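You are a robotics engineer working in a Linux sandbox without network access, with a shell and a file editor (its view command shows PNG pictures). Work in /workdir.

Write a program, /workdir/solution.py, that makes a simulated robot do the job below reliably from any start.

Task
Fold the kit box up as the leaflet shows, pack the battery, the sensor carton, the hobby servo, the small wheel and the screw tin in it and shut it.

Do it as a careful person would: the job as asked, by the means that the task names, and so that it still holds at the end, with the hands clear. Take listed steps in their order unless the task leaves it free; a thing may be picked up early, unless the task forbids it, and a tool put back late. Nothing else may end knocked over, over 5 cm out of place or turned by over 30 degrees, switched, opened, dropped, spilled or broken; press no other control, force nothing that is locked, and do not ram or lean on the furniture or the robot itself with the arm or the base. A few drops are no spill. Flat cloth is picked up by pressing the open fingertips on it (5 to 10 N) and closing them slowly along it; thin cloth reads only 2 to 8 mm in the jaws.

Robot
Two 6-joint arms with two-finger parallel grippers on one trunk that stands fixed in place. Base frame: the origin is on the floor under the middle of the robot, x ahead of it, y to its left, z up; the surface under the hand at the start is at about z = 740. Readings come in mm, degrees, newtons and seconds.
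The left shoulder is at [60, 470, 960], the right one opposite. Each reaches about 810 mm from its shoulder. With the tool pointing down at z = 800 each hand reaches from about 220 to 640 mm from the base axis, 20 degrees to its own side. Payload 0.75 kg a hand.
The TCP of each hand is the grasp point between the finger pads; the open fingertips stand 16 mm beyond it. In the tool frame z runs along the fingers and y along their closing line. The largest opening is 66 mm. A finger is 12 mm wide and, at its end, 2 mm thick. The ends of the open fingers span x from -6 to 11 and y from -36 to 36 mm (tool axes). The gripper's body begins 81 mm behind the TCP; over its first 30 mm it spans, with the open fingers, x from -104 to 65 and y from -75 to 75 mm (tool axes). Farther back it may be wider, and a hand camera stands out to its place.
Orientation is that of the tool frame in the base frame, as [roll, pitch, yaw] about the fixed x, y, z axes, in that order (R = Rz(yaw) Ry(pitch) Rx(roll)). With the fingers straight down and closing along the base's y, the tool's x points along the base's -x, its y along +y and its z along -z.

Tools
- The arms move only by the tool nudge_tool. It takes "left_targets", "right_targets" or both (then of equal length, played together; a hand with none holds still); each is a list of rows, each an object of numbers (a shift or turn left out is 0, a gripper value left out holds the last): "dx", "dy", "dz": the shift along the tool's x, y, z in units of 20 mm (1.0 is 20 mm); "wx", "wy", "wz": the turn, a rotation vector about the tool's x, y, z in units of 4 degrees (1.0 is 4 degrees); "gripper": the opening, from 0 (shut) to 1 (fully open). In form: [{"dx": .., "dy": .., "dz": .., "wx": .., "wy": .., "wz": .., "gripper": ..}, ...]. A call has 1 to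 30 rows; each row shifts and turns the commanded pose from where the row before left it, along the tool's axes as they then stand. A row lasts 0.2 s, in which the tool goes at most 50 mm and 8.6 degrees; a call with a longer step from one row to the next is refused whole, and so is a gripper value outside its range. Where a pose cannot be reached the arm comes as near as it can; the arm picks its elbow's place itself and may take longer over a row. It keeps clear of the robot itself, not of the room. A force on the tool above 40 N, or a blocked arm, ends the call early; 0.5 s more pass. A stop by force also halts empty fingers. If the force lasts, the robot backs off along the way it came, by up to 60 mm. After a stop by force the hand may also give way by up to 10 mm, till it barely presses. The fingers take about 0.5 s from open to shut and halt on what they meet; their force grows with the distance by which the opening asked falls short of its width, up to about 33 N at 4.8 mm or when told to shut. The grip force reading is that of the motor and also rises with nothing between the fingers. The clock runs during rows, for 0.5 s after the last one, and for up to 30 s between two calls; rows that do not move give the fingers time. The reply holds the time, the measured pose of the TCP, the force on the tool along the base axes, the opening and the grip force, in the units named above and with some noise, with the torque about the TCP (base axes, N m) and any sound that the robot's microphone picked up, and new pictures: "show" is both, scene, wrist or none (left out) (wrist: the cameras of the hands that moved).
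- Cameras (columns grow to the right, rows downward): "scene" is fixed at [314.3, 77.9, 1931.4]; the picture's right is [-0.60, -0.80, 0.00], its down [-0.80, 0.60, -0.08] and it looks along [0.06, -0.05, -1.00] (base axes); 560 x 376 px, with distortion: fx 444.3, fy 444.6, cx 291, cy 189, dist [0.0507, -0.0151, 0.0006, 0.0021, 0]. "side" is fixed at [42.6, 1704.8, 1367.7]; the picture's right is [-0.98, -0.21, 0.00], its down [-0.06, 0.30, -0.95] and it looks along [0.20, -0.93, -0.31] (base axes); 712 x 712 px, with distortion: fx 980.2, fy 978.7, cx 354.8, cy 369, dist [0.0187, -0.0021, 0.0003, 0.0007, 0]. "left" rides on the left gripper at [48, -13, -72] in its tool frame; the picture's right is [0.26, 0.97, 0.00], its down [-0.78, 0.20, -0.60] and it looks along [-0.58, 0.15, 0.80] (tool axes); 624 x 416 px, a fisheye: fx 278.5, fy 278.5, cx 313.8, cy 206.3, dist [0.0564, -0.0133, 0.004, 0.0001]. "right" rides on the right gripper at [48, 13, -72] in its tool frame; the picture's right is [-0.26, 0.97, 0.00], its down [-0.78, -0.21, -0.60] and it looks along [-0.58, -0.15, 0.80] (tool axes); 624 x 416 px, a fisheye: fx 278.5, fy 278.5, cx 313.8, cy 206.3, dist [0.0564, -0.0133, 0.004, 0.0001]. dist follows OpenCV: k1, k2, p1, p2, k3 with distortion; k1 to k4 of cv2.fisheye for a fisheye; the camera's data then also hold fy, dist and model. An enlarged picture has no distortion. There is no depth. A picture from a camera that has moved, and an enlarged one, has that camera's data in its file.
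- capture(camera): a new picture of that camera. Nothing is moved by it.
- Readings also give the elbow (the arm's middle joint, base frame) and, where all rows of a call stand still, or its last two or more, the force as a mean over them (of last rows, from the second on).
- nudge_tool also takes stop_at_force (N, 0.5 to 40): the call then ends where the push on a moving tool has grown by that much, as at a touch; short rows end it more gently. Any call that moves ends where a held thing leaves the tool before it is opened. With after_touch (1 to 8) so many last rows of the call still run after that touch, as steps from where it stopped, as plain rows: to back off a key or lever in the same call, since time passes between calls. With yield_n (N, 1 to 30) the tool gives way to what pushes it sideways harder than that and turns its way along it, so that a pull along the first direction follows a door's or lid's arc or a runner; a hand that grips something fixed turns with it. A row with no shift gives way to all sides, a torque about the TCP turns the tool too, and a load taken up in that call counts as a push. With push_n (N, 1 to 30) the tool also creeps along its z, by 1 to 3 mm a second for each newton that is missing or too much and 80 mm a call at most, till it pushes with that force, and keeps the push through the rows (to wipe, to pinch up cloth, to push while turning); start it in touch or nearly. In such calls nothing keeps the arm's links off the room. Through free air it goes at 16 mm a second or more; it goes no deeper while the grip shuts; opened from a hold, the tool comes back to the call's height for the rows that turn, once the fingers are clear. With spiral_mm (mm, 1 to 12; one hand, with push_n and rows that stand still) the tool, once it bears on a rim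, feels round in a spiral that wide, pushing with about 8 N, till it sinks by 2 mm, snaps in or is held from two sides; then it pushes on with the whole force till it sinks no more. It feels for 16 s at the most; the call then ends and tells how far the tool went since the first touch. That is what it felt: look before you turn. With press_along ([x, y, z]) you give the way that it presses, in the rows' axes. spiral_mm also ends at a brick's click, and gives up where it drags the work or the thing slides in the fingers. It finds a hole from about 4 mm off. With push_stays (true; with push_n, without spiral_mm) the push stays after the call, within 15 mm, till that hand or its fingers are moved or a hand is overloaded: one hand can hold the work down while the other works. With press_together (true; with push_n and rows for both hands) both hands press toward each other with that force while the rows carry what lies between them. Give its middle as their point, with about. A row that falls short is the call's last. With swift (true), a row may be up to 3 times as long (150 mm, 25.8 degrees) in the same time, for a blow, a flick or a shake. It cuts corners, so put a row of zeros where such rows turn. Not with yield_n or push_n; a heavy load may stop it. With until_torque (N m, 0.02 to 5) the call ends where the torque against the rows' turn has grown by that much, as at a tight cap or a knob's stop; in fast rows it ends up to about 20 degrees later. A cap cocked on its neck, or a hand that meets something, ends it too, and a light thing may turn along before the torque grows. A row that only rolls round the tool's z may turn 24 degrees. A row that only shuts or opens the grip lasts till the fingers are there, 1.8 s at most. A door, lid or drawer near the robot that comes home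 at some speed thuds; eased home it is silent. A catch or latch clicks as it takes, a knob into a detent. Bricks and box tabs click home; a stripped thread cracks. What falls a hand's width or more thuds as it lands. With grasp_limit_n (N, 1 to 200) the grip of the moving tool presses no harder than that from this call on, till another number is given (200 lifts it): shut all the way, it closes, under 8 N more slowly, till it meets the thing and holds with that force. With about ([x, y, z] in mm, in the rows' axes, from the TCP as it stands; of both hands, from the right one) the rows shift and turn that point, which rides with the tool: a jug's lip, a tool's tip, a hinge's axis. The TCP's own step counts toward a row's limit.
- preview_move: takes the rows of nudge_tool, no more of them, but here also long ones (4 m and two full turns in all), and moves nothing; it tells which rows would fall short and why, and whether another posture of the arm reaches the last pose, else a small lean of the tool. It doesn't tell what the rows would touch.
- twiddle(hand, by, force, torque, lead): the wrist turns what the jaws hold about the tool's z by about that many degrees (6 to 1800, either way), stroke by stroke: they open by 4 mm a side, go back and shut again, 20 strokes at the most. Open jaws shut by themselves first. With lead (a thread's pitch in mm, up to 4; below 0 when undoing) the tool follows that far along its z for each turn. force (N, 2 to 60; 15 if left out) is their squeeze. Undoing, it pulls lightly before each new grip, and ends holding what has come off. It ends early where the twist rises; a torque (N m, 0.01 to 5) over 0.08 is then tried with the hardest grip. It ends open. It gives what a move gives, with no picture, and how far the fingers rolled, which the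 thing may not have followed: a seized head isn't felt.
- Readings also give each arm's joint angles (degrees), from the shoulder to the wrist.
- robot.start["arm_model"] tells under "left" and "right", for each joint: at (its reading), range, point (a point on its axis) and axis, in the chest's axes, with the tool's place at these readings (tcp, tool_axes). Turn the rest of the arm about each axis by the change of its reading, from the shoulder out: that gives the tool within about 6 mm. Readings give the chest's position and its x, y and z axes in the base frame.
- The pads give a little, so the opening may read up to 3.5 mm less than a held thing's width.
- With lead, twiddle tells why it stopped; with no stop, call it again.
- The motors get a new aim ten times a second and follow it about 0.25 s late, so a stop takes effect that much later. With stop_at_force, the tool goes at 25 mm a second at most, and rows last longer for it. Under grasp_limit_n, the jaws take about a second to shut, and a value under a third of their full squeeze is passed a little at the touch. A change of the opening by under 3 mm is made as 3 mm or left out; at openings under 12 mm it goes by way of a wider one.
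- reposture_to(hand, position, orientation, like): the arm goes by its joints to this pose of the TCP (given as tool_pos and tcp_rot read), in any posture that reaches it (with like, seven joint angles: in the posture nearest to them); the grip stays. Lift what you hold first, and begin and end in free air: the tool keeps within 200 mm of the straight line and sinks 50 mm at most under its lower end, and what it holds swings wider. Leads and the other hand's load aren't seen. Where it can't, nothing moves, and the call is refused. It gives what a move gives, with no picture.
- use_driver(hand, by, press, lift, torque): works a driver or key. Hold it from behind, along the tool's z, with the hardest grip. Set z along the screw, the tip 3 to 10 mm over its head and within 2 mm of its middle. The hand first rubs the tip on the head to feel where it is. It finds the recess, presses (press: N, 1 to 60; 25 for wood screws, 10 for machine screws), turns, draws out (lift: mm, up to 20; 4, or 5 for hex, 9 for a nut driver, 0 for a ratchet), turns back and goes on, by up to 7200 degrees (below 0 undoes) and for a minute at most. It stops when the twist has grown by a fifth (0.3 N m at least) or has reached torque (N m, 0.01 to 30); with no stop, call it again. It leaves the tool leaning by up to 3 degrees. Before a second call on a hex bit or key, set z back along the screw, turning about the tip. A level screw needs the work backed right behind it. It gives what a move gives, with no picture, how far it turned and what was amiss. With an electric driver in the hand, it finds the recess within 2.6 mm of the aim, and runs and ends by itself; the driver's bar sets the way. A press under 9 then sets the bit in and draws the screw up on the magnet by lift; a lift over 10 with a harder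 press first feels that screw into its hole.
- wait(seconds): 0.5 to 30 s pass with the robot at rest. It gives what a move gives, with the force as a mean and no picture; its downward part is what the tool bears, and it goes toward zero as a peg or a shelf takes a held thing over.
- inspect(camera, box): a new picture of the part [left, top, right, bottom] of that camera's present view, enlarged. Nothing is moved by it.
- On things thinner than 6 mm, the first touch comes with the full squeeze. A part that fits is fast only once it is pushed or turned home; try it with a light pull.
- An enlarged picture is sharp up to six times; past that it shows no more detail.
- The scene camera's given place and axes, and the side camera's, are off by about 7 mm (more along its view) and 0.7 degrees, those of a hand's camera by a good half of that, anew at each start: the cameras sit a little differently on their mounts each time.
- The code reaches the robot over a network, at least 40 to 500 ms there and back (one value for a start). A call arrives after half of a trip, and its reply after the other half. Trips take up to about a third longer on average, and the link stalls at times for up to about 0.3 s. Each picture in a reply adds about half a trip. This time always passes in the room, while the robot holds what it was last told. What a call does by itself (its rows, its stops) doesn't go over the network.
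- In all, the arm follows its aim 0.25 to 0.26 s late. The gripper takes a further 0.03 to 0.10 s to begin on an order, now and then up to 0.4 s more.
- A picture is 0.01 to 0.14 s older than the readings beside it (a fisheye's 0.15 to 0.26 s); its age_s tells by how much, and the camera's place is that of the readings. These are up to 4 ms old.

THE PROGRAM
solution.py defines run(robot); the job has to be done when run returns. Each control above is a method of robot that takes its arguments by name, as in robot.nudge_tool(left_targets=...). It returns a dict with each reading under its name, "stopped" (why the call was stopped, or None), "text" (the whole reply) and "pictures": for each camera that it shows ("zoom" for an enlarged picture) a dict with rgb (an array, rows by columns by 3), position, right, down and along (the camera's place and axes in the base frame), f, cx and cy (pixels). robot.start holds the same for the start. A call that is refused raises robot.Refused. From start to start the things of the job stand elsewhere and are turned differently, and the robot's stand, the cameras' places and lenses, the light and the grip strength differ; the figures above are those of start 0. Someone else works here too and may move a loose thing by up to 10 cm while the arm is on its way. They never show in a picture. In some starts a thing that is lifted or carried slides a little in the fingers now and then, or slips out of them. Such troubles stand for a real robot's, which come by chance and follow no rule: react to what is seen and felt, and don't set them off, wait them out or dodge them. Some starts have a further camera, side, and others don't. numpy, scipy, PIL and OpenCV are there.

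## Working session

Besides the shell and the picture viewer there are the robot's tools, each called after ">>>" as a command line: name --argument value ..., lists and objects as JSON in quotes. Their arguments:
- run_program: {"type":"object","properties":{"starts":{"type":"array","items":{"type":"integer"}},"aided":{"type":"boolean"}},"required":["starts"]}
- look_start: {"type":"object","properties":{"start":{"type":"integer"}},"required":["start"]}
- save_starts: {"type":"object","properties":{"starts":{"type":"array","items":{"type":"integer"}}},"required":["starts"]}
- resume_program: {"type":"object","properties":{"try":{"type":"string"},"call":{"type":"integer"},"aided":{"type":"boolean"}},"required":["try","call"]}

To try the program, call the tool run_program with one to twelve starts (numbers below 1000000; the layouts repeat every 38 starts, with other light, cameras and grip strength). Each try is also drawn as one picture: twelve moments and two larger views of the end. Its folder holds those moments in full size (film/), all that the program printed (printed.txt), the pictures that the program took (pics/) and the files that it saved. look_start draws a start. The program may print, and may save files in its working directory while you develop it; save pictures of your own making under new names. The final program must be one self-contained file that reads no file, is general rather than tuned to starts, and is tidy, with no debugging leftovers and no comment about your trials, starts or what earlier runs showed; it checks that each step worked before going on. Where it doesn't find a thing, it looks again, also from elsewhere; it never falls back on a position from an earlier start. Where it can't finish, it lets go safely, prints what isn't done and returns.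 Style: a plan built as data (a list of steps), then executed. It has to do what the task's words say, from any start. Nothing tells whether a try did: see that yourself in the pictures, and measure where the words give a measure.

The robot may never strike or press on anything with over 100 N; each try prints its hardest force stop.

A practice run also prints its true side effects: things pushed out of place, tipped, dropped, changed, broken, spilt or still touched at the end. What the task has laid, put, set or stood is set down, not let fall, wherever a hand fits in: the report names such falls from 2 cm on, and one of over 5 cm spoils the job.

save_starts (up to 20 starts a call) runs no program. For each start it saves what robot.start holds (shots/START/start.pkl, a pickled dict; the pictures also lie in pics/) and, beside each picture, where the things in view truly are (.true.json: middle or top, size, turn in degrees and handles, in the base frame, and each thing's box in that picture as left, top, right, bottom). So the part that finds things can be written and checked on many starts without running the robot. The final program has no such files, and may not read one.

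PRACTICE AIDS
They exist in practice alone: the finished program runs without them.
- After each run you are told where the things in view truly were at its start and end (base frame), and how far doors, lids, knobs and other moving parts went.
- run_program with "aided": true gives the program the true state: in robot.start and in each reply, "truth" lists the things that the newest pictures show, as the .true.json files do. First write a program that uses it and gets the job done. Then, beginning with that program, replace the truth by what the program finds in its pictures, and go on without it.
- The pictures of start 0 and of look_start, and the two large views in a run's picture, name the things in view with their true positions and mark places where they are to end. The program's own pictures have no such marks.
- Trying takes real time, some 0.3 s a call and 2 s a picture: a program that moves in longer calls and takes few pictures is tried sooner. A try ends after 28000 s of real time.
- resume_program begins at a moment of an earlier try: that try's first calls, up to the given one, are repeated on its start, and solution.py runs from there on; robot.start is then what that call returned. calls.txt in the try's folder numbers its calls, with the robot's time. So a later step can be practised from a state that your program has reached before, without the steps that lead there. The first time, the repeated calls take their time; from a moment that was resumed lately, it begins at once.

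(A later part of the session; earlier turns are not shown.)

```bash
cd /workdir && cat src/g_paths.py
```

```text
# ---------------------------------------------------------------- paths that fold card
# A crease keeps about 0.6 of the angle at which it was held, so each is bent well past its goal.

LID = LID_END - END - WALL
HIGH = 55.0                                    # height of the folded walls
KEEPS = .6


def polar(r, angle):
    return r * vec(cosd(angle), sind(angle))


def lean(box, toward, angle, camera):
    """Tool axes of a hand that leans toward one side of the box with its camera on another."""
    return box.R @ aim(-Z * cosd(angle) - vec(*toward, 0) * sind(angle), vec(*camera, 0))


def finger_reach(R, sign, toward, height=None):
    """How far a finger stands out from its tip's inner edge in a direction: at the tip, or at a height over it."""
    edges = np.array([(x, sign * y, 0) for x in (4.9, -4.9) for y in (0, 2.5)]) @ R.T
    if height is not None:
        slopes = np.array([(x, sign * y, -1) for x in (.21, -.35) for y in (.09, .42)]) @ R.T
        edges = edges + slopes * ((height - edges[:, 2]) / slopes[:, 2])[:, None]
    return (edges @ toward).max()


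def touching(p, R, force=0, **options):
    """The way at which the lowest corner of the shut fingertips lies on a level face at p."""
    return Way(p + R[:, 0] * 4.85 * np.clip(R[2, 0] / .2, -1, 1), R, 0, -Z * force, **options)


def moment(length, angle, rest=0):
    """What a crease of this length takes to bend, N mm."""
    return length * max(1.05, .67 + .0065 * angle) * np.clip((angle - rest) / (10 + .7 * rest), 0, 1)


class Cut:
    """The upright plane across a crease that lies on the table; u points outward, the fingers close along it."""

    def __init__(self, box, at, out, camera, pitch=0):
        self.origin, self.u, self.camera = box.point(*at, 0), box.R @ vec(*out, 0), box.R @ vec(*camera, 0)
        self.upright = aim(-Z * cosd(pitch) - self.camera * sind(pitch), self.camera)
        self.corner = 4.85 * np.tan(np.radians(pitch))

    def v(self, u, z):
        return self.u * u + Z * z

    def R(self, tilt):
        return rot(np.cross(Z, self.u) * tilt) @ self.upright

    def way(self, u, z, tilt, half, push=(0, 0), **options):
        """The hand leans outward by tilt; the point (u, z) lies outward of the fingertips' middle by half."""
        R = self.R(tilt)
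        p = self.origin + self.v(u - half * cosd(tilt), z + half * sind(tilt)) - R[:, 2] * self.corner
        return Way(p, R, push=self.v(*push), **options)

    def over(self, u, z=105, back=20):
        """A way from which the hand looks along the crease."""
        return Way(self.origin + self.v(u, z) + self.camera * back, self.upright)

    def finger(self, arm, side):
        """Where the outer (1) or the inner (-1) fingertip is, as (u, z)."""
        p, R = arm.pose()
        p = p + R[:, 1] * np.sign(R[:, 1] @ self.u) * side * arm.width / 2 + R[:, 2] * self.corner - self.origin
        return vec(p @ self.u, p[2])

    def bent(self, arm):
        """The angle of a panel that lies against the outer finger."""
        u, z = self.finger(arm, 1) + (1.5, -CARD / 2)
        return np.degrees(np.arctan2(z, u) + np.arcsin(CARD / 2 / np.hypot(u, z)))


def pinch_ways(cut, width, rest, turn, landed=8.5):
    """One fingertip pins the card inside the crease, the other grips the panel's cut edge and swings it up."""
    inside, rise, wide = 8.5, width * sind(rest), min(OPENING, width + 15)

    def at(z, tilt, opening, force=0, pull=0, **options):
        return cut.way(-inside, z + 2.5 * sind(max(tilt, 0)), -tilt, -opening / 2, (-pull, -force), **options)

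    def span(tilt):
        return landed * cosd(tilt) + np.sqrt(width ** 2 - (rise + landed * sind(tilt)) ** 2)

    land = [at(12 + rise, -2, wide, grip=wide), at(5, -2, wide, step=4), at(CARD, -2, wide, 24, step=1)]
    swing = [at(CARD, -2, span(0), 29, 4, grip=span(0) - 13, step=3, dwell=4), at(CARD, 4, span(4) - 1, 29, 4, step=4),
             at(CARD, turn, span(turn) - 3, 27, 6, step=7, dwell=5), at(CARD, turn, span(turn) - 3, 12, 3, dwell=1),
             at(CARD + 2, turn * .8, wide, grip=wide, step=5), at(10, turn / 2, wide, step=8), at(45, 0, wide)]
    return land, swing


def bend_ways(cut, width, length, rest, most, press):
    """The outer finger pushes a raised panel over by its edge, then by its face; and the way back."""
    def way(q, push=(0, 0), **options):
        return cut.way(*q, 4, OPENING / 2, push, **options)

    def at(angle, depth, share=1., down=0., extra=0., **options):
        under, M = vec(0, CARD / 2) + polar(CARD / 2, angle - 90), moment(length, angle, rest)
        if angle <= 90:
            inward = max(M / width, np.interp(angle, (35, 60), (6, 0)))
            q = under + polar(width, angle) - (0, depth)
            push = vec(-inward, max(0, M / width - inward * sind(angle)) * cosd(angle) - down)
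        else:
            q = under + polar(width - depth, angle)
            push = (polar(1, angle + 90) - polar(min(.5, (angle - 90) / 100), angle)) * M / (width - depth)
        return way(q, push * share + polar(extra, angle + 90), **options)

    depth = min(14, width * sind(rest) - 1)
    u, z = polar(width, min(rest, 90)) - (0, depth)
    bend = [way((u + 7, z + depth + 15), grip=OPENING), way((u + 7, z + 3), step=10), way((u + 6, z), step=3),
            at(rest, depth, step=2.5, dwell=1)]
    for angle in np.linspace(rest, most, int((most - rest) / 7) + 2)[1:]:
        bend.append(at(angle, np.interp(angle, (55, 90), (depth, 14)),
                       down=np.interp(angle, (45, 65), (0, 4 * (depth < 13))), step=8))
    if press:
        bend.append(at(most + 1, 14, extra=press, step=.25))
    end = KEEPS * most
    back = [at(angle, 14, .8 * (angle - end) / (most - end), step=12) for angle in np.linspace(most, end, 7)[1:]]
    u = max(0, width * cosd(end)) + 10
    return bend, back + [way((u, width - 14), step=10), way((u, width + 25))]


def square_ways(cut):
    """The outer finger nudges a wall that leans outward upright."""
    def at(u, z, force=0, **options):
        return cut.way(u, z, 4, OPENING / 2, (-force, 0), **options)
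    return [at(18, 72, grip=OPENING), at(18, 38, step=12), at(-2, 38, 3, step=4, dwell=4), at(10, 38, step=4), at(12, 75)]


def ear_ways(box, side, end, rest, most=148, r=44., height=14.):
    """One finger sweeps a side wall's ear inward, low down; and the way back."""
    R = Cut(box, (0, 0), (side, 0), (0, end), 20).R(6)
    sign = np.sign(R[:, 1] @ box.R[:, 0] * side)

    def finger(p, opening, **options):
        return Way(p - R[:, 1] * sign * opening / 2, R, opening, **options)

    def at(angle, opening, share, off=0., **options):
        ahead = box.R @ vec(-side * cosd(angle), -end * sind(angle), 0)
        reach = max(finger_reach(R, sign, ahead), finger_reach(R, sign, ahead, 50 - height))
        p = box.point(side * (SIDE - r * sind(angle)), end * (EAR + r * cosd(angle)), height)
        push = ahead * share * moment(47, angle + 45) / r
        return finger(p - ahead * (reach + CARD / 2 + off), opening, push=push, **options)

    outside = box.point(side * (SIDE + 54), end * (EAR + np.interp(rest, (-62, -45), (2, 30))), height)
    bend = [finger(outside + Z * 65, OPENING), finger(outside, OPENING),
            finger(box.point(side * (SIDE + 25), end * (EAR + 34), height), OPENING, step=10)]
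    bend += [at(a, np.interp(a, (10, 70), (OPENING, 30)), 1, step=9) for a in np.linspace(0, most, 14)]
    last = KEEPS * most - 5
    back = [at(a, 30, .9 * (a - last) / (most - last), step=14) for a in np.linspace(most, last, 5)[1:]]
    clear = at(last, 30, 0, 8)
    return bend, back + [clear, Way(clear.p + Z * 60, R)]


def inner_point(front, over, r, off=0.):
    """A point on the inner wall's outer face, r from its crease; over: the sum of the two upper creases."""
    return (vec(0, CARD / 2) + polar(WALL, front) + polar(6.7, front + over / 2) + polar(r, front + over)
            + polar(CARD / 2 + off, front + over - 90))


def raise_ways(cut, rise):
    """The outer finger pushes front wall and inner wall up together by the raised far edge."""
    def at(u, z, push=(0, 0), tilt=4, **options):
        return cut.way(u, z, tilt, OPENING / 2, push, **options)

    length, depth = 109., min(12, rise - .5)
    ways = [at(length + 8, rise + 35, grip=OPENING), at(length + 8, rise - depth + 3, step=10),
            at(length + 7, rise - depth, step=3), at(length, rise - depth, (-6, 0), step=2.5, dwell=2)]
    for angle in np.linspace(np.degrees(rise / length), 60, 8)[1:]:
        inward = np.interp(angle, (20, 50), (6, 3))
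        push = -inward, (2 - inward * sind(angle)) / cosd(angle) - 2 * (angle > 35)
        q = polar(length, angle) - (0, np.interp(angle, (35, 60), (depth, 12)))
        ways.append(at(*q, push, step=5 if angle < 15 else 8))
    for front, over, tilt in ((70, 10, 6), (85, 15, 10), (88, 25, 14), (88, 40, 18)):
        past = front + over > 90
        r = 50 - 14 * past
        q = inner_point(front, over, r) - (0, 14 * (not past))
        ways.append(at(*q, polar(230 / (r + 6 + WALL * cosd(over)), front + over + 90), tilt, step=10))
    ways[-1].dwell = 8
    return ways + [at(10, 85, tilt=10, step=14), at(50, 85, step=14), at(80, 80, step=14), at(80, 130)]


def roll_ways(cut, front, over, r=38.):
    """The inner finger rolls the inner wall over the ears while the outer one backs the front wall."""
    def at(front, over, tilt, force, opening=None, off=0., **options):
        angle = front + over
        q = inner_point(front, over, r, off) if angle > 90 else inner_point(front, over, 50.1, off) - (0, 50.1 - r)
        q = q + (2.3, -1) if angle < 155 else q
        opening = opening or (2 - q[0]) / cosd(tilt)
        return cut.way(*q, tilt, -opening / 2, polar(force, angle + 90), grip=opening, **options)

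    def behind(front, force=0, off=0., **options):
        q = polar(38, front) + polar(CARD / 2 + off, front - 90) + (0, CARD / 2)
        return cut.way(*q, 45, OPENING / 2, polar(force, front + 90), grip=OPENING, **options)

    if over < 55:
        first = at(front, over, 24, 0, OPENING, 9)
        ways = [Way(first.p + Z * 40, first.R, OPENING), first, at(front, over, 24, 1, OPENING, step=4)]
        ways += [at(a, b, 24, force, opening, step=step, dwell=2 * (b in (55, 92))) for a, b, force, opening, step in (
            (68, over + 8, 2.5, OPENING, 10), (82, 35, 3.5, OPENING, 10), (88, 55, 6, OPENING, 8),
            (88, 75, 8, OPENING, 7), (88, 92, 10, 60, 7), (89, 110, 10, None, 5)) if a >= front and b > over]
    else:
        first = behind(front, 0, 6, step=10)
        ways = [Way(first.p + cut.v(45, 45), first.R, OPENING), first, behind(65, 3, step=5), behind(78, 5, step=5),
                behind(88, 6, step=5, dwell=2), at(89, 92, 30, 3, step=7), at(89, 110, 22, 5, step=5)]
    return ways + [at(90, 135, 16, 8, step=5, dwell=2), at(90, 155, 8, 4, step=5), at(90, 170, 0, 0, step=4, dwell=1)]


def clamp_way(cut, tilt, z, lift=0):
    """The fingers shut on the double wall; leaning outward, they draw the inner wall up."""
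    return cut.way(-3.3, z, tilt, 0, (0, lift), grip=0, step=4, dwell=5)


def lid_point(back, lid, r, off=0.):
    """A point (y, z) on the lid's middle plane, r from its crease and off toward its inner side."""
    return vec(END, CARD / 2) + polar(WALL, back) + polar(r, back + lid) + polar(off, back + lid + 90)


def lid_angle(height, eye, flap):
    """The lid's angle at which, seen from the eye (y, z), the flap's edge lies at a height over the front wall's foot."""
    lids = np.arange(85, 44, -1.)
    y, z = np.array([lid_point(90, lid, LID) + polar(43.4, 90 + lid + flap) - eye for lid in lids]).T
    return np.interp(height, eye[1] - z * (END + eye[0]) / y, lids)


def loosen_ways(box, near, most=56):
    """The lid is lifted by its flap and put back, after which its edge stands clear of the table."""
    cut = Cut(box, (0, 0), (0, 1), (near, 0))

    def at(angle, **options):
        q = lid_point(angle / 2, angle / 2, LID) + polar(22, 90 + angle / 4)
        return cut.way(*q, -angle / 4, 0, **options)

    grasp = [Way(at(0).p + Z * 60, at(0).R, 54), at(0, step=10), at(0, grip=0, dwell=6)]
    lift = [at(angle, step=14) for angle in np.linspace(0, most, 6)[1:]]
    free = at(most * KEEPS, grip=60, dwell=2)
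    return grasp, lift, [at(most * KEEPS, step=14), free, Way(free.p + box.R @ vec(0, 10, 70), at(0).R, step=14)]


def lid_ways(box, near, rest):
    """One finger pushes the lid up by its edge, then over by its face, while the other backs the back wall."""
    R = Cut(box, (0, 0), (0, 1), (near, 0)).R(30)
    rear = np.sign(R[:, 1] @ box.R[:, 1])

    def at(back, lid, r, opening, push=(0, 0), off=0., **options):
        ahead = box.R @ vec(0, *polar(1, max(back + lid, 85) + 90))
        if back + lid > 85:
            p = box.point(0, *lid_point(back, lid, r, -CARD / 2)) - ahead * (finger_reach(R, -rear, ahead) + off)
        else:
            p = box.point(0, *lid_point(back, lid, LID + 1, -CARD / 2)) - Z * (LID - r)
            p = p - ahead * (finger_reach(R, -rear, ahead, LID - r) + off)
        if lid > 60:
            opening = min(opening, (END + 2.5 - box.local(p)[1]) / cosd(30))
        return Way(p + R[:, 1] * rear * opening / 2, R, opening, box.R @ vec(0, *push), **options)

    start = sum(rest)
    if start < 60:
        r = LID - min(25, lid_point(*rest, LID)[1] - 9)
        first = at(*rest, r, 0, off=32)
        over = [Way(first.p + Z * 90, R, 0), first, at(*rest, r, 0, off=16, step=6),
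                at(*rest, r, 0, (-3, 0), off=5, step=3, dwell=2)]
        for angle in np.linspace(start, 90, 13)[1:]:
            push = np.interp(angle, (30, 60), (-3, -1.5)), np.interp(angle, (10, 30), (.7, 0))
            over.append(at(angle * .8, angle * .2, np.interp(angle, (60, 90), (r, 130)),
                           np.interp(angle, (40, 80), (0, OPENING)), push, max(0, 6 - angle / 4),
                           step=8 if angle < 20 else 16))
    else:
        first = at(*rest, 120, OPENING, off=30)
        over = [Way(first.p + box.R @ vec(0, 30, 50), R, OPENING), first, at(*rest, 110, OPENING, (-1, 0), step=8)]
    over += [at(82, 20, 90, OPENING, (-2, 0), step=14), at(88, 24, 52, OPENING, (-3, -1), step=12),
             at(90, 32, 52, OPENING, (-4.5, -1), step=5, dwell=3)]
    down = [at(90, lid, r, OPENING, polar(3.8, 180 + lid) - (1, 0), step=4) for lid, r in ((45, 54), (58, 56), (68, 57))]
    return over + down[:2], down[2]


def tuck_ways(box, near, flap, lid, r=26.):
    """The shut fingers bend the flap in under the half-shut lid and lead it behind the front wall."""
    R = Cut(box, (0, 0), (0, -1), (near, 0)).R(27)
    inner = np.sign(R[:, 1] @ box.R[:, 1])

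    def at(lid, flap, force=0., down=0., off=0., **options):
        angle = 90 + lid + flap
        ahead = box.R @ vec(0, *polar(1, angle + 90))
        p = box.point(0, *(lid_point(90, lid, LID) + polar(r, angle) + polar(CARD / 2 + off, angle - 90)))
        return Way(p - ahead * finger_reach(R, inner, ahead), R, 0, box.R @ vec(0, force, -down), **options)

    last = 183 - lid
    ways = [at(lid, flap, off=30), at(lid, flap, step=6)]
    ways += [at(lid, a, np.interp(a, (flap, last), (2, 12)), step=4) for a in np.linspace(flap, last, 5)[1:]]
    ways[-1].dwell = 4
    return ways + [at(a, 183 - a, 12, 1, step=5) for a in np.linspace(lid, 80.5, 4)[1:]]


def rake_ways(p, to, R):
    """The shut fingertips press on the top of a thing; and draw it along, the hand coming upright as it goes."""
    along, upright = unit(to - p), aim(-Z, R[:, 0])
    turn = rotvec(upright @ R.T)
    land = [touching(p + along * 20 + Z * 45, R), touching(p + Z * 20, R, step=10), touching(p + Z * 6, R, step=6),
            touching(p, R, 9, step=1.5, dwell=1)]
    drag = [touching(p + (to - p) * t, rot(turn * t) @ R, 9, step=10) for t in (.04, .35, .7, 1)]
    for way in drag:
        way.push = way.push + 4 * along
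    return land, drag + [touching(to + Z * 2, upright, step=1), touching(to + Z * 45, upright, step=12)]
```

```bash
cd /workdir && sed -n 1,380p src/h_job.py
```

```text
# ---------------------------------------------------------------- the job

NEAR, MIDDLE, FAR = 1, 0, -1
FRONT, BACK = -1, 1
WORK_ROOM = mirrored([(60, -228), (162, -140), (162, 200), (138, 315), (75, 382)])


def distance_to(points, hull):
    """How far points lie outside the convex hull of other points, seen from above."""
    hull = cv2.convexHull(np.float32(hull)[:, :2].copy())
    return -np.array([cv2.pointPolygonTest(hull, (float(p[0]), float(p[1])), True) for p in points])


def footprint(box):
    return box.point(np.vstack(box.outlines()))


def between(box, at, n):
    """The box at n + 1 even steps from where it is to another place."""
    way = np.r_[at[:2] - box.at[:2], wrap(at[2] - box.at[2])]
    return [box.moved(box.at + t * way) for t in np.linspace(0, 1, n + 1)]


class Job:
    """The steps. Each begins by looking at how things stand, so that it can be done again after a mishap."""

    def __init__(self, robot):
        self.hands = Hands(robot)
        self.items = {item.name: item for item in make_items()}
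        self.box = Box(0, 0, 0)
        self.holds = {}                        # where a hand is pinning the box down
        self.scene = None                      # the scene camera's corrected place and axes
        self.seen = {'table': False, 'yellow': False}      # which cells of TOP have shown these colours
        self.stand = None                      # the corners of the leaflet's stand
        self.furniture = []
        self.near = 1                          # the sign of the box's x on the robot's side
        self.front, self.rear = self.hands.arms
        self.edge = -np.inf                    # the x of the table's edge
        self.window = {}                       # the range of x in which each side of the box can be worked on

    # -- moving and looking

    def move(self, arm, ways, height=None, **options):
        """Plays ways with one hand, braced by the other if that holds the box; with a height, travels there first."""
        ways = ways if isinstance(ways, list) else [ways]
        self.holds.pop(arm, None)
        if height is not None:
            if not arm.fits(arm.route(ways[0], height) + ways[1:]):
                ways = [arm.eased(way) for way in ways]
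            ways = arm.route(ways[0], height) + ways[1:]
        options.setdefault('brace', next(iter(self.holds), None) if any(w.push[:2].any() for w in ways) else None)
        self.hands.move({arm: ways}, **options)

    def view(self, arm, way=None, height=110):
        """A picture from a hand's camera, taken at a way."""
        if way is None:
            reply = self.hands.call('capture', camera=arm.name)
        else:
            self.move(arm, arm.eased(Way(way.p, way.R, OPENING, dwell=1)), height, show='wrist')
            reply = self.hands.reply
        return View(reply['pictures'][arm.name]).ride_on(arm, self.edge, self.stand)

    def vantage(self, y, z=130, tilt=20, aside=None):
        """A way from which a hand at one end of the box looks along it; or across it, from so far toward the robot."""
        end = (0, np.sign(y))
        return Way(self.box.point(self.near * (aside or 0), y, z),
                   lean(self.box, end, tilt, end if aside is None else (self.near, 0)))

    def look(self, arm, *ways, creases=(), folds=None, height=110):
        """Finds the box and the angles of some creases anew; folds: the ways in which these may stand."""
        views = [self.view(arm, way, height) for way in ways or [None]]
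        box, share, score = locate(self.box, views, creases, folds)
        if share < .6 or score < 15:
            views.append(self.view(arm, Way(arm.goal[0] + vec(-35, 0, 50), arm.goal[1]), height))
            box, share, score = locate(self.box, views, creases, folds)
        if share < .5:
            raise Failed('the box is not where it was')
        if score < 3:
            raise Failed('a panel cannot be made out')
        self.box.at, self.box.fold = box.at, box.fold

    def gauge(self, arm, name, angles, ways, others=(), height=80):
        """Measures a crease."""
        self.look(arm, *ways, creases=(name, *others), folds=[{name: angle} for angle in angles], height=height)
        return self.box.fold[name]

    def overview(self):
        """Takes both hands aside for a picture from the scene camera."""
        self.holds.clear()
        for arm in self.hands.arms:
            self.hands.swing(arm, vec(150, arm.side * 230, 1030), aim(-Z, -Y * arm.side), arm.home)
        view = View(self.hands.call('capture', camera='scene')['pictures']['scene'])
        view.p, view.R = self.scene or (view.p, view.R)
        return view

    def hold(self, arm, at, R, force=22):
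        """Pins the box down at a point with the shut fingertips."""
        if self.holds.get(arm) == at:
            return
        p, beside = self.box.point(at), arm in self.holds and abs(self.holds[arm][1] - at[1]) < 30
        R = arm.eased(Way(p, arm.eased(Way(p + Z * 60, R)).R)).R
        self.move(arm, [touching(p + Z * (18 if beside else 60), R), touching(p + Z * 6, R, step=25),
                        touching(p, R, force, step=1.5)], 20 if beside else 100, grasp_limit_n=200)
        if abs(arm.tip()[2] - arm.goal[0][2]) > 7:
            raise Failed('the %s hand did not land on the box' % arm.name)
        self.holds[arm] = at

    def hold_floor(self, arm, y, x=0, force=22):
        end = FRONT if arm is self.front else BACK
        self.hold(arm, (x, y, CARD), lean(self.box, (0, end), 26 if y > END else 20, (0, -end)), force)

    def let_go(self):
        """Opens what is gripped and lifts both hands clear."""
        self.holds.clear()
        for arm in self.hands.arms:
            for _ in range(2):
                p, R = arm.pose()
                grip = min(OPENING, arm.width + 14) if arm.width > 1.5 else 0
                try:
                    if p[2] < TABLE + 140:
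                        self.move(arm, [Way(p + Z, R, grip, step=.5, dwell=2), Way(p + Z * 30, R, step=8),
                                        arm.eased(Way(vec(*p[:2], TABLE + 150), R))])
                    break
                except Failed:
                    continue

    def find_again(self):
        """Looks for the box all over the table."""
        if self.scene is None:
            return
        view = self.overview()
        box = self.box.moved(self.box.at)
        if find_box(view, box, box.at[2] + np.arange(-40, 41, 2.)) > .4 and np.linalg.norm(box.at - self.box.at) > 14:
            self.box.at = box.at

    # -- finding things

    def survey(self):
        """Finds the blank, calibrates both arms against it, and finds the things."""
        for arm in self.hands.arms:
            arm.forget()
        scene = self.overview()
        if find_box(scene, self.box, np.arange(0, 360, 2.)) < .45:
            raise Failed('the blank is not in sight')
        self.calibrate()
        fit_view(scene, self.box, (8, 5, 3, 2), (8, .8))
        self.scene = scene.p, scene.R
        self.near = 1 if cosd(self.box.at[2]) < 0 else -1
        self.front, self.rear = self.hands.arms[::self.near]
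        self.search(list(self.items.values()), scene)
        self.lay_out()

    def lay_out(self):
        """Notes the furniture, and where a hand fits between the box and the robot's body or the stand."""
        table = self.seen['table']
        self.furniture = [solid(c) for c in (self.stand, find_bin(self.seen['yellow'] & ~table)) if c is not None]
        for arm in self.hands.arms:
            arm.furniture = [BODY] + self.furniture
        self.edge = TOP[0][0] + 10 * (np.flatnonzero(table[:55].sum(1) < 16).max(initial=0) + 1)
        stand = np.inf if self.stand is None else self.stand[:, 0].min()
        for which, body, apart in ((NEAR, 388, 135), (MIDDLE, 355, 135), (FAR, 345, 166)):
            least = max(body, self.edge + 56)
            self.window[which] = least, max(least + 22, min(410, stand - apart))

    def calibrate(self):
        hands, box, sights = self.hands, self.box, []
        middle = vec(385, np.clip(box.point(0, 83, 0)[1], -40, 40), TABLE)
        for arm in hands.arms:
            hands.swing(arm, vec(330, arm.side * 250, 960), aim(-Z, -X), arm.home)
        for x, y, z, turn, ahead, aside in ((-10, 130, 190, -20, 0, 0), (30, 150, 110, -80, -10, 0),
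                                            (-40, 190, 70, -80, 0, -15), (-60, 170, 90, -20, 15, -10),
                                            (20, 170, 70, 40, -15, 5), (-20, 150, 90, 80, 0, 5)):
            hands.move({arm: Way(middle + vec(x, arm.side * y, z),
                                 aim(vec(sind(ahead), arm.side * sind(aside), -1), rot(Z * arm.side * turn) @ -X),
                                 OPENING, dwell=1) for arm in hands.arms}, show='wrist')
            first = not sights
            for arm in hands.arms:
                view = View(hands.reply['pictures'][arm.name]).ride_on(arm)
                if first:
                    arm.mount = fit_mount([view])
                tried = []
                for shift in ((0, 0), (25, 0), (-25, 0), (0, 25), (0, -25))[:5 if first else 1]:
                    view.place()
                    view.p = view.p + (*shift, 0)
                    tried.append(fit_view(view, box, (30, 20, 12, 6, 3, 2), (15, 4)))
                sights.append(max(tried, key=lambda sight: sight.count))
            if first:
                calibrate(box, sights)
        for arm in hands.arms:
            arm.mount = fit_mount([sight.view for sight in sights if sight.view.arm is arm])
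        seen = [sight for sight in sights if sight.count >= 35]
        if len(seen) < len(sights) - 2 or calibrate(box, seen) > 1.3:
            raise Failed('the pictures of the blank do not agree')

    def search(self, items, scene):
        """Looks for things all over the table: with the scene camera, then with the hands' from several places."""
        def scour(view):
            for item in items:
                at, score = item.find(view, *TOP)
                if score > max(item.score, item.sure):
                    item.at, item.score = at, score
            plan = Plan(view, *TOP, 10., 0)
            self.seen = {colour: cells | (plan.maps[colour] > .6) for colour, cells in self.seen.items()}
            if self.stand is None:
                self.stand = find_stand(view)

        for item in items:
            item.score = 0.
        scour(scene)
        for x, y, turn in ((300, 380, 0), (330, 300, 60), (400, 420, -50), (400, 200, 0)):
            ways = {arm: Way(vec(x, arm.side * y, 990), aim(-Z, rot(Z * arm.side * turn) @ -X), OPENING, dwell=1)
                    for arm in self.hands.arms}
            self.hands.move({arm: arm.route(way, 150) for arm, way in ways.items()}, show='wrist')
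            for arm in self.hands.arms:
                scour(View(self.hands.reply['pictures'][arm.name]).ride_on(arm))
            if all(item.score for item in items):
                return

    def nearest(self, p):
        return self.hands.left if p[1] > 0 else self.hands.right

    def facing(self, arm, item, height, turn):
        """A way from which a hand looks at a thing: over it, or as much nearer the shoulder as is needed."""
        inward = arm.inward(item.at)
        R = aim(-Z, rot(Z * turn) @ inward)
        for back in range(0, 400, 20):
            p = vec(*item.at[:2], TABLE + height) + inward * back
            if arm.span(p) < 545 and room(self.furniture, p, R, OPENING) > 2 * BERTH:
                break
        return Way(p, R)

    def spot(self, item):
        """Looks closely at where a thing was, and all over the table if it is not there."""
        for _ in range(2):
            if item.at is not None:
                arm = self.nearest(item.at)
                for height, turn in ((110, 0), (190, 60)):
                    view = self.view(arm, self.facing(arm, item, height, turn))
                    at, score = item.find(view, item.at[:2] - 160, item.at[:2] + 160)
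                    if score > max(.6, item.sure):
                        item.at = at
                        return
            self.search([item], self.overview())
        raise Failed('the %s is not in sight' % item.name)

    # -- handling things

    def others(self, item):
        return [other for other in self.items.values() if other is not item and other.at is not None]

    def around(self, item):
        """The other things and the box's standing panels, as solids."""
        panels = [self.box.point(outline) for outline in self.box.outlines() if outline[:, 2].max() > 12]
        return ([solid(other.top()) for other in self.others(item)]
                + [solid(np.vstack([panel + d for d in np.r_[np.eye(3), -np.eye(3)] * CARD])) for panel in panels])

    def free_places(self, item, arm, keep_out, margin):
        """Bare places in the open for a thing, within easy reach and outside some outlines; the nearest first."""
        bare = cv2.erode(np.uint8(self.seen['table']), np.ones((2 * int((item.radius + 10) / 10) + 1,) * 2, np.uint8))
        places = np.argwhere(bare) * 10. + TOP[0]
        places = np.c_[places, np.full(len(places), TABLE)]
        places = places[(np.abs(arm.span(places) - 380) < 170) & (places[:, 1] * arm.side > 0)]
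        ring = np.array([rot(Z * a) @ vec(120, 0, 112) for a in range(0, 360, 8)])
        places = places[gap(arm.furniture, places[:, None] + ring).min(1) > BERTH + 8]
        for outline, apart in [(other.top(), 26) for other in self.others(item)] + [(o, margin) for o in keep_out]:
            places = places[distance_to(places, outline) > item.radius + apart]
        if not len(places):
            raise Failed('there is no room for the ' + item.name)
        return places[np.linalg.norm(places[:, :2] - item.at[:2], axis=1).argsort()]

    def stays(self, item, arm, way):
        """Looks at a thing from close above it; returns whether it lies about as it was last seen."""
        was = item.at
        at, score = item.find(self.view(arm, way, 65), was[:2] - 150, was[:2] + 150)
        if score < max(.6, item.sure):
            raise Failed('the %s is no longer where it was' % item.name)
        item.at = at
        return np.linalg.norm((at - was)[:2]) < 14 and abs(wrap(at[2] - was[2], 180)) < 15

    def open_place(self, item, arm):
        """The place in the open to which a thing is best drawn."""
        p, outlines = item.top_point(), [other.top() for other in self.others(item)] + [footprint(self.box)]
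        outlines += [] if self.stand is None else [self.stand]

        def freedom(to):
            gaps = [distance_to(np.linspace(p, to, 8), outline) for outline in outlines]
            return min(min(0, d[1:].min() - min(d[0], item.radius + 5)) * 8 for d in gaps) - np.linalg.norm(to - p)

        places = self.free_places(item, arm, [footprint(self.box)], 45)[:300] + Z * THICK
        return max(places[np.linalg.norm(places - p, axis=1) > 25], key=freedom)

    def plan_rake(self, item, arm, to):
        """How far from its middle, and with which tool axes, the hand gets at a thing's top to draw it to a place."""
        inward, around, options = arm.inward(item.at), self.around(item), []
        for aside, tilt, swing, turn in lattice((0, item.width / 2 - 10), (0, 12, 22, 31, 39), range(-30, 31, 15),
                                                range(-100, 101, 25)):
            toward, p = rot(Z * swing) @ inward, item.top_point() + aside * inward
            R = aim(-Z * cosd(tilt) - toward * sind(tilt), rot(Z * turn) @ toward)
            space = min(BERTH, room(arm.furniture, p, R, 0))
            if arm.easy(p, R) and space > 0 and room(around, p, R, 0) > 5:
                options.append((space - (aside + tilt + abs(swing) / 4 + abs(turn) / 8) / 20, space, aside * inward, R))
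        for slack in (3, BERTH):
            for _, space, aside, R in sorted(options, key=lambda option: -option[0])[:60]:
                first, *ways = sum(rake_ways(item.top_point() + aside, to + aside, R), [])
                if (all(arm.easy(way.p, way.R) and room(around, way.p, way.R, 0) > 5 for way in [first] + ways)
                        and arm.fits(arm.route(first, 100) + ways, max(-2, space - slack))):
                    return aside, R
        raise Failed('the %s is out of reach' % item.name)

    def rake(self, item, arm):
        """Draws a thing that an upright hand cannot take into the open, with the fingertips on its top."""
        to = self.open_place(item, arm)
        aside, R = self.plan_rake(item, arm, to)
        if self.stays(item, arm, rake_ways(item.top_point() + aside, to + aside, R)[0][0]):
            land, drag = rake_ways(item.top_point() + aside, to + aside, R)
            self.move(arm, land)
            if abs(arm.tip()[2] - land[-1].p[2]) > 8:
                raise Failed('the fingertips did not land on the ' + item.name)
            self.move(arm, drag)
            item.at[:2] = to[:2]
            self.spot(item)

    def grip_axes(self, item, arm):
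        """Tool axes for taking a thing from above, with as much room as may be; None if there is none."""
        p, inward, around = item.grip_point(), arm.inward(item.at), self.around(item)
        first, step = (rot(Z * item.at[2]) @ X, 180) if item.period else (inward, 30)
        options = [aim(-Z, rot(Z * turn) @ first) for turn in range(0, 360, step)]
        options = [(min(12, room(around, p, R, item.opening)), R) for R in options if R[:, 0] @ inward > -.88
                   and min(room(arm.furniture, p + Z * h, R, OPENING) for h in (0, 30, 60)) > BERTH]
        options = [(space + 4 * R[:, 0] @ inward, R) for space, R in options if space > 3]
        return max(options, key=lambda option: option[0])[1] if options and arm.span(p) < 590 else None

    def grasp(self, item):
        """Takes a thing that was just seen; returns the hand and the thing's middle on its underside in tool axes."""
        for _ in range(7):
            arm, yaw = self.nearest(item.at), item.at[2]
            R = self.grip_axes(item, arm)
            if R is None:
                self.rake(item, arm)
            elif self.stays(item, arm, Way(vec(*item.at[:2], TABLE + 65), R)):
                break
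        else:
            raise Failed('the hand does not get at the ' + item.name)
        R = rot(Z * wrap(item.at[2] - yaw, 180)) @ R
        p = item.grip_point()
        self.move(arm, [Way(p + Z * 30, R, item.opening), Way(p, R, step=8)], step=20)
        if arm.tip()[2] - p[2] > 6:
            raise Failed('the hand met something at the ' + item.name)
        self.move(arm, Way(p, R, 0, dwell=5), grasp_limit_n=25)
        if abs(arm.width + 1.5 - item.width) > 5:
            raise Failed('the %s is not properly in the fingers' % item.name)
        return arm, R.T @ (vec(*item.at[:2], TABLE) - p)

    def carry_ways(self, item, arm, p1, R1):
        """Ways that keep a gripped thing low, rise only to pass over the box, and go round the furniture."""
        p0, R0 = arm.pose()
        for corner in [p0] + [vec(min(p0[0], x), *p0[1:]) for x in self.box.at[0] + vec(70, 0)]:
            path = np.r_[np.linspace(p0, corner, 3)[:-1], np.linspace(corner, p1, 9)]
            turns = np.r_[0, 0, np.linspace(0, arm.heading(p1, R1) - arm.heading(corner, R0), 9)]
            path[:, 2] = TABLE + np.interp(distance_to(path, footprint(self.box)) - item.radius, (25, 90), (HIGH + 23, 36))
            ways = [Way(p0 + Z * 12, R0, step=6)] + [arm.eased(Way(p, rot(Z * a) @ R0)) for p, a in zip(path, turns)]
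            apart = gap(self.furniture, path)
            if apart.min() >= min(apart[0] - 2, item.radius + BERTH) and arm.fits(ways, BERTH):
                break
        return ways

    def carry(self, item, arm, offset, to, R, before_setting_down=None):
        """Carries a gripped thing to a place and sets it down there."""
        (p0, R0), p1 = arm.pose(), to - R @ offset
        ways = self.carry_ways(item, arm, p1, R)
        try:
            self.move(arm, ways, step=25, laden=True)
            if before_setting_down:
                to, R = before_setting_down()
                p1 = to - R @ offset
            self.move(arm, [arm.eased(Way(vec(*p1[:2], ways[-1].p[2]), R)), Way(p1 + Z * 10, R, step=12),
                            Way(p1 - Z, R, push=-3 * Z, step=3)], laden=True)
            if abs(arm.width + 1.5 - item.width) > 6:
```

```bash
cd /workdir && sed -n 381,760p src/h_job.py
```

```text
                raise Failed('the %s slipped from the fingers' % item.name)
            if np.linalg.norm((arm.tip() - p1)[:2]) > 12 or arm.tip()[2] - p1[2] > THICK + 6:
                raise Failed('the %s does not go down to its place' % item.name)
        except Failed:
            item.at[:2] = arm.tip()[:2]
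            if arm.width > item.width / 2:
                self.move(arm, [Way(p0 + Z * 30, R0), Way(p0, R0, step=5)], HIGH + 23)
                item.at[:2] = p0[:2]
            raise
        p = vec(*p1[:2], max(p1[2], arm.tip()[2] - 2))
        self.move(arm, [Way(p, R, min(OPENING, item.width + 10), dwell=3), Way(p + Z * 25, R, step=8),
                        arm.eased(Way(vec(*p[:2], TABLE + 95), R))], step=20)
        item.at = vec(*to[:2], item.at[2] + rotvec(R @ R0.T)[2])

    # -- the steps

    def work_place(self, y, which):
        return vec(self.window[which][1] - 12, self.near * y, 90 + 90 * self.near)

    def clear(self):
        """Moves the things that lie where the blank and the fingers will pass."""
        sweep = between(self.box, self.work_place(50, FAR), 4)
        places = [self.box.moved(self.work_place(50, which)) for which in (FAR, NEAR)]
        keep_out = [np.vstack([footprint(box) for box in sweep]),
                    np.vstack([box.point(np.c_[WORK_ROOM, np.zeros(len(WORK_ROOM))]) for box in places])]

        def in_the_way(item):
            return any(distance_to([item.at], outline)[0] < item.radius + 4 for outline in keep_out)

        for item in self.items.values():
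            if item.at is not None and in_the_way(item):
                self.spot(item)
                if in_the_way(item):
                    arm, offset = self.grasp(item)
                    self.carry(item, arm, offset, self.free_places(item, arm, keep_out, 20)[0], arm.goal[1])

    def slide(self, y, which, focus):
        """Drags the box square to the robot and its floor to this y, with room for a hand at one side of the focus."""
        box, goal, (least, most) = self.box, self.work_place(y, which), self.window[which]

        def lies_well():
            return (least < box.point(0, focus, 0)[0] < most and abs(box.at[1] - goal[1]) < 20
                    and abs(wrap(goal[2] - box.at[2])) < 6)

        if lies_well():
            return
        for _ in range(5):
            self.look(self.rear, self.vantage(250, 150, 10))
            if lies_well():
                return
            self.holds.clear()
            self.hold_floor(self.front, -180 if box.fold['front'] < 20 else -35, force=10)
            self.hold(self.rear, (0, 285, CARD), lean(box, (0, 1), 8, (0, 1)), 10)
            rows = 2 + int(np.linalg.norm(vec(*(goal - box.at)[:2], 4 * wrap(goal[2] - box.at[2]))) / 9)
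            sweep, paths = between(box, goal, rows), {}
            for arm in self.hands.arms:
                p, R = arm.goal
                P = [b.point(box.local(p)) for b in sweep]
                along = unit(P[-1] - P[0])
                force = 10.5 + 3.5 * along @ arm.inward(p)
                paths[arm] = [arm.eased(Way(a, b.R @ box.R.T @ R, push=force * (.45 * along - Z))) for a, b in zip(P, sweep)]
                paths[arm][-1].dwell = 2
                paths[arm].append(Way(P[-1], paths[arm][-1].R, push=-force * Z, dwell=1))
            box.at = goal.copy()
            self.hands.move(paths)
        raise Failed('the box does not follow the hands')

    def pinch(self, arm, cut, width, rest, turn):
        self.move(arm, pinch_ways(cut, width, rest, turn)[0], 60, step=15)
        u, z = cut.finger(arm, -1)
        if abs(z - CARD) > 7:
            raise Failed('the finger did not land beside the crease')
        self.move(arm, pinch_ways(cut, width, rest, turn, -u)[1], step=15, grasp_limit_n=12 if rest < 3 else 10)
        arm.nudge = arm.nudge + Z * (CARD - z)

    def fold_panel(self, arm, pin, name, crease, pitches, size, most, press, least, ears=()):
        """Starts a panel's crease by pinching, then bends it to most, until it stays at least at an angle."""
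        box, pinched = self.box, False
        for _ in range(8):
            cut = Cut(box, *crease, pitches[0])
            ways = [cut.over(-55), cut.over(30)] if name != 'flap' else [cut.over(-20), self.vantage(420, 110)]
            angle = self.gauge(arm, name, np.arange(0, 125, 4.), ways, ears if box.fold[name] > 50 else ())
            if angle >= least:
                return
            self.hold_floor(self.front if arm is self.rear else self.rear, *pin)
            pinched = angle < (16 if pinched else 28)
            if pinched:
                self.pinch(arm, Cut(box, *crease, pitches[0]), size[0], max(0, angle), 32)
                box.fold[name] += 9
                continue
            cut = Cut(box, *crease, pitches[1])
            bend, back = bend_ways(cut, *size, angle, most - 3 * bool(press), press)
            self.move(arm, bend, 70)
            for _ in range(4):
                short = most - cut.bent(arm)
                if short < 1.5:
                    break
                last = bend[-1]
                last.p, last.step, last.dwell = last.p + cut.v(*polar(min(short, 8) * .66, most + 90)), 2, 3
                self.move(arm, last)
            self.hands.call('wait', seconds=6)
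            self.move(arm, back)
            box.fold.update({name: KEEPS * most, **{ear: -40 for ear in ears}})
        raise Failed('the crease does not keep its fold')

    def fold_side(self, which):
        s = which * self.near
        self.box.loose = [('side', s)]
        self.slide(50, which, -50)
        self.fold_panel(self.front, (52, -32 * s), ('side', s), ((s * SIDE, -50), (s, 0), (0, -1)),
                        (12, 12) if which == NEAR else (15, 18), (51.7, 186), 153, 8, 84,
                        (('front ear', s), ('back ear', s)))

    def fold_wing(self, which):
        s = which * self.near
        self.box.loose = [('wing', s)]
        self.slide(140, which, 282)
        self.fold_panel(self.rear, (164, -44 * s), ('wing', s), ((s * WING, 282), (s, 0), (0, 1)),
                        (12, 14) if which == NEAR else (4, 16), (44.4, 169), 160, 2, 94)

    def fold_flap(self):
        self.box.loose = ['flap']
        self.slide(140, MIDDLE, LID_END)
        self.fold_panel(self.rear, (162, 0), 'flap', ((0, LID_END), (0, 1), (self.near, 0)),
                        (0, 0), (43.4, 163), 112, 0, 52)

    def fold_ear(self, end, which):
        box, s = self.box, which * self.near
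        name = ('front ear' if end == FRONT else 'back ear', s)
        arm, holder, pin = (self.front, self.rear, 60) if end == FRONT else (self.rear, self.front, -35)
        box.loose = [name]
        self.slide(50, which, end * 120)
        for _ in range(3):
            angle = self.gauge(arm, name, np.arange(-72, 116, 5.), [self.vantage(end * 150)], [('side', s)] * (end == FRONT))
            if angle > 80:
                return
            self.hold_floor(holder, pin)
            bend, back = ear_ways(box, s, end, angle)
            self.move(arm, bend, 80, step=20)
            self.hands.call('wait', seconds=5)
            self.move(arm, back, step=20)
            box.fold[name] = 87
        raise Failed('the ear does not stay in')

    def square_sides(self, y=-55, ears=(('front ear', 1), ('front ear', -1))):
        """Sets both sides upright, so that the inner wall will pass between them."""
        sides, height = (('side', 1), ('side', -1)), 75 if self.box.fold['front'] < 20 else 130
        for _ in range(3):
            self.look(self.front, self.vantage(-150), creases=(*sides, *ears), height=130)
            leaning = [s for _, s in sides if self.box.fold['side', s] < 87]
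            if not leaning:
                return
            self.hold_floor(self.rear, y + 110)
            for s in leaning:
                self.move(self.front, square_ways(Cut(self.box, (s * SIDE, y), (s, 0), (0, -1), 15)), height, step=20)
                self.box.fold['side', s] = 90

    def front_cut(self, y=END):
        return Cut(self.box, (0, -y), (0, -1), (self.near, 0))

    def gauge_front(self):
        """Measures the front wall's angle and the sum of the two creases above it."""
        self.box.loose = ['front']
        folds = [{'front': a, 'top': .2 * b + b * b / 800, 'inner': .8 * b - b * b / 800}
                 for a in (0, *range(10, 92, 5)) for b in (*range(0, 40, 4), *range(40, 181, 10))]
        self.look(self.front, self.vantage(-220), self.front_cut().over(10, 130, 70),
                  creases=('front', 'inner'), folds=folds, height=130)
        fold = self.box.fold
        return fold['front'], fold['top'] + fold['inner']

    def raise_front(self):
        for _ in range(6):
            front, over = self.gauge_front()
            if front > 30:
                return
            self.hold_floor(self.rear, 74)
            if over < 9:
                self.pinch(self.front, self.front_cut(ROLL), 50.1, max(0, over), 40)
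                self.box.fold['inner'] = 14
            else:
                self.move(self.front, raise_ways(self.front_cut(), 50 * sind(over) + 109 * sind(front)), 60, step=20)
                self.box.fold.update(front=46, top=4, inner=15)
        raise Failed('the front wall does not stay up')

    def press_wall(self, y):
        """The rear hand presses on the top of the double wall."""
        box, arm = self.box, self.rear
        p = box.point(self.near * 75, y, HIGH + 2)
        R = arm.eased(Way(p + Z * 25, lean(box, (0, 1), 22, (0, -1)))).R
        self.move(arm, [Way(p + Z * 25, R, 0), Way(p + Z * 8, R, step=8, dwell=1),
                        Way(p, R, push=box.R @ vec(0, -2, -14), step=1.5),
                        Way(p - Z, R, push=box.R @ vec(0, -3, -27), step=.5, dwell=5)], 80)
        self.move(arm, [Way(p + Z * 3, R, step=1), Way(p + Z * 25, R, step=10), Way(box.point(0, 100, 130), R)])

    def lock_front(self):
        """Rolls the inner wall over the ears, clamps it and works it up and down until its tabs click into the floor."""
        box, arm, clicks = self.box, self.front, self.hands.clicks
        if box.fold['top'] + box.fold['inner'] > 55:
            self.square_sides(-25, ())
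        front, over = self.gauge_front()
        self.hold_floor(self.rear, 74)
        cut = Cut(box, (-self.near * 45, -END), (0, -1), (self.near, 0))
        box.fold.update(front=52, top=35, inner=65)
        roll = roll_ways(cut, front, over) if front < 80 else [cut.way(-3.3, z, 0, 0, grip=40) for z in (75, 16)]
        self.move(arm, roll + [clamp_way(cut, -4, 16)], 130, step=15, grasp_limit_n=200)
        for tilt in (10, 16):
            if arm.width > 11.5:
                z = arm.tip()[2] - TABLE
                self.move(arm, [clamp_way(cut, tilt, z + 1, 4), clamp_way(cut, -4, z - 1)])
        for shift in (3, 0, 6):
            if self.hands.clicks < clicks + 2 and arm.width < 11.5:
                self.move(arm, clamp_way(cut, -4, arm.tip()[2] - TABLE), grasp_limit_n=13)
                self.press_wall(box.local(arm.tip())[1] + shift)
        p, R = arm.pose()
        self.move(arm, [Way(p, R, 45, dwell=2), Way(p + Z * 70, R)], step=15)
        if self.hands.clicks < clicks + 2 and front < 80:
            raise Failed('the tabs did not click')
        box.fold.update({'front': 90, 'top': 82, 'inner': 98, ('side', 1): 90, ('side', -1): 90,
                         ('front ear', 1): 90, ('front ear', -1): 90})
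        box.loose = []
        self.look(arm, self.vantage(-150))

    def slot(self, item, arm):
        """Where a thing goes in the box, and the tool axes for setting it there."""
        away, left, across = item.slot
        camera = (0, -self.near * arm.side) if across else (self.near, 0)
        return self.box.point(-self.near * away, 4.5 - self.near * left, CARD), lean(self.box, (0, 0), 0, camera)

    def pack(self, name):
        """One hand puts a thing in its place while the other watches the box."""
        item = self.items[name]
        if item.at is None:
            self.spot(item)
        for arm in self.hands.arms:
            if arm is not self.nearest(item.at) or arm in self.holds:
                self.look(arm, self.vantage(300 if arm is self.rear else -260, 150, 10))
        self.spot(item)
        if np.all(np.abs(self.box.local(item.grip_point())[:2]) < SIDE - 12):
            return
        arm, offset = self.grasp(item)

        def slot_now():
            self.look(self.rear if arm is self.front else self.front)
            return self.slot(item, arm)

        self.carry(item, arm, offset, *self.slot(item, arm), slot_now)

    def gauge_lid(self):
        """Measures the back wall's and the lid's angles while no hand holds them."""
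        folds = [{'back': a, 'lid': b} for a in range(0, 91, 5) for b in range(0, 91, 5) if b < 1.2 * a + 10]
        folds += [{'back': a * 2 / 3, 'lid': a / 3} for a in np.arange(1.5, 20, 1.5)]
        self.look(self.rear, self.vantage(200, 280, 0, 100), self.vantage(380, 190),
                  creases=('back', 'lid'), folds=folds, height=280)
        return self.box.fold['back'], self.box.fold['lid']

    def gauge_gap(self):
        """The front hand finds the box, then sees from low down how high the lit lid or flap begins over the wall."""
        self.box.loose = ['back']
        self.look(self.front, self.vantage(-130, 130, 27, 100), height=80)
        view = self.view(self.front, self.vantage(-190, 50, 30), 80)
        return bright_from(view, self.box), self.box.local(view.p)[1:]

    def loosen_lid(self):
        """Lifts the flat lid by its flap and puts it back, so that a finger will catch its edge."""
        grasp, lift, back = loosen_ways(self.box, self.near)
        self.move(self.rear, grasp, 80, grasp_limit_n=10)
        self.move(self.rear, lift)
        self.hands.call('wait', seconds=6)
        self.move(self.rear, back)

    def lower_lid(self, rest):
        """The rear hand brings the back wall up and holds the lid half shut; returns the lid's angle."""
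        box, front, rear = self.box, self.front, self.rear
        over, down = lid_ways(box, self.near, rest)
        self.move(rear, over, 110, step=20)
        p, R = front.pose()
        self.move(front, [Way(p + Z, R, step=.5), Way(p + box.R @ vec(0, -14, 6), R, step=6),
                          Way(box.point(0, -135, 85), R)], step=20)
        for _ in range(4):
            self.move(rear, down)
            box.fold.update(back=90, lid=68)
            lid = lid_angle(*self.gauge_gap(), box.fold['flap'])
            if 64 < lid < 73:
                return lid
            down.p = down.p + Z * np.clip(lid - 68, -8, 8)
        raise Failed('the lid is not where the hand should hold it')

    def tuck(self, lid):
        """The front hand leads the flap behind the front wall, and the rear one presses the lid down after it."""
        box, front, rear = self.box, self.front, self.rear
        tuck = tuck_ways(box, self.near, box.fold['flap'], lid)
        self.move(front, [Way(tuck[0].p + box.R @ vec(0, -30, 0), tuck[0].R, 0, dwell=1)] + tuck, step=15)
        (p, R), (q, S) = front.pose(), rear.pose()
        q[2] = box.point(0, 0, 47)[2]
        self.hands.move({rear: Way(q + box.R @ vec(0, -3, 0), S, push=box.R @ vec(0, -5, -8), step=2.5, dwell=2),
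                         front: [Way(p, R, push=front.push, dwell=4), Way(p + box.R @ vec(0, -16, 3), R, step=3)]})

    def press_lid(self):
        box, front, rear = self.box, self.front, self.rear
        p, R = box.point(0, -58, HIGH), lean(box, (0, -1), 15, (self.near, 0))
        self.move(front, [Way(box.point(0, -100, 100), R, 0), Way(p + Z * 44, R), Way(p + Z * 24, R, step=10),
                          Way(p, R, push=-3 * Z, step=4, dwell=2)], step=15)
        for force in (7, 11, 16):
            if front.tip()[2] - p[2] > 1:
                self.move(front, Way(p, R, push=-force * Z, dwell=3))
        if front.tip()[2] - p[2] > 10:
            raise Failed('the flap is not behind the front wall')
        self.hands.call('wait', seconds=8)
        q, S = rear.pose()
        self.move(rear, [Way(q + box.R @ vec(0, 4, 4), S, step=2), Way(q + box.R @ vec(0, 30, 60), S, step=15)])

    def shut(self):
        """Brings the lid over, tucks the flap in behind the front wall and presses the lid home."""
        box = self.box
        box.loose = ['back']
        self.look(self.front, self.vantage(-150))
        self.hold(self.front, (0, -93, HIGH), lean(box, (0, -1), 35, (0, 1)), 24)
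        rest = self.gauge_lid()
        for _ in range(2):
            if sum(rest) < 3:
                self.loosen_lid()
                rest = self.gauge_lid()
        if sum(rest) < 168:
            self.tuck(self.lower_lid(rest))
        self.press_lid()
        box.fold.update(back=90, lid=90)
        if self.gauge_gap()[0] > HIGH + 8 or sum(self.gauge_lid()) < 168:
            raise Failed('the lid does not stay down')


PLAN = [('find the blank and the things', Job.survey),
        ('make room around the blank', Job.clear),
        ('fold up the far side', Job.fold_side, FAR),
        ('fold up the near side', Job.fold_side, NEAR),
        ('fold in the near front ear', Job.fold_ear, FRONT, NEAR),
        ('fold in the far front ear', Job.fold_ear, FRONT, FAR),
        ('set the sides upright', Job.square_sides),
        ('fold up the front wall', Job.raise_front),
        ('fold down the inner wall', Job.lock_front),
        ('fold in the far back ear', Job.fold_ear, BACK, FAR),
        ('fold in the near back ear', Job.fold_ear, BACK, NEAR),
        ('fold up the near wing', Job.fold_wing, NEAR),
        ('fold up the far wing', Job.fold_wing, FAR),
        ('fold up the flap', Job.fold_flap),
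        ('slide the box between the hands', Job.slide, 10, MIDDLE, 0),
        *[('pack the ' + item.name, Job.pack, item.name) for item in make_items()],
        ('shut the lid', Job.shut)]
TRIES = 4


def attempt(job, label, step, *arguments):
    """Does one step; after a mishap, lets go, finds the box again and tries anew."""
    for tried in range(TRIES):
        try:
            if tried:
                job.find_again()
            step(job, *arguments)
            job.box.loose = []
            return True
        except (Failed, job.hands.robot.Refused) as trouble:
            print('Trouble trying to %s: %s' % (label, trouble))
            job.let_go()
    return False


def run(robot):
    job = Job(robot)
    for done, step in enumerate(PLAN):
        if not attempt(job, *step):
            print('Not done: ' + '; '.join(label for label, *_ in PLAN[done:]))
            return
    job.let_go()
    print('The box is folded, packed and shut.')
```

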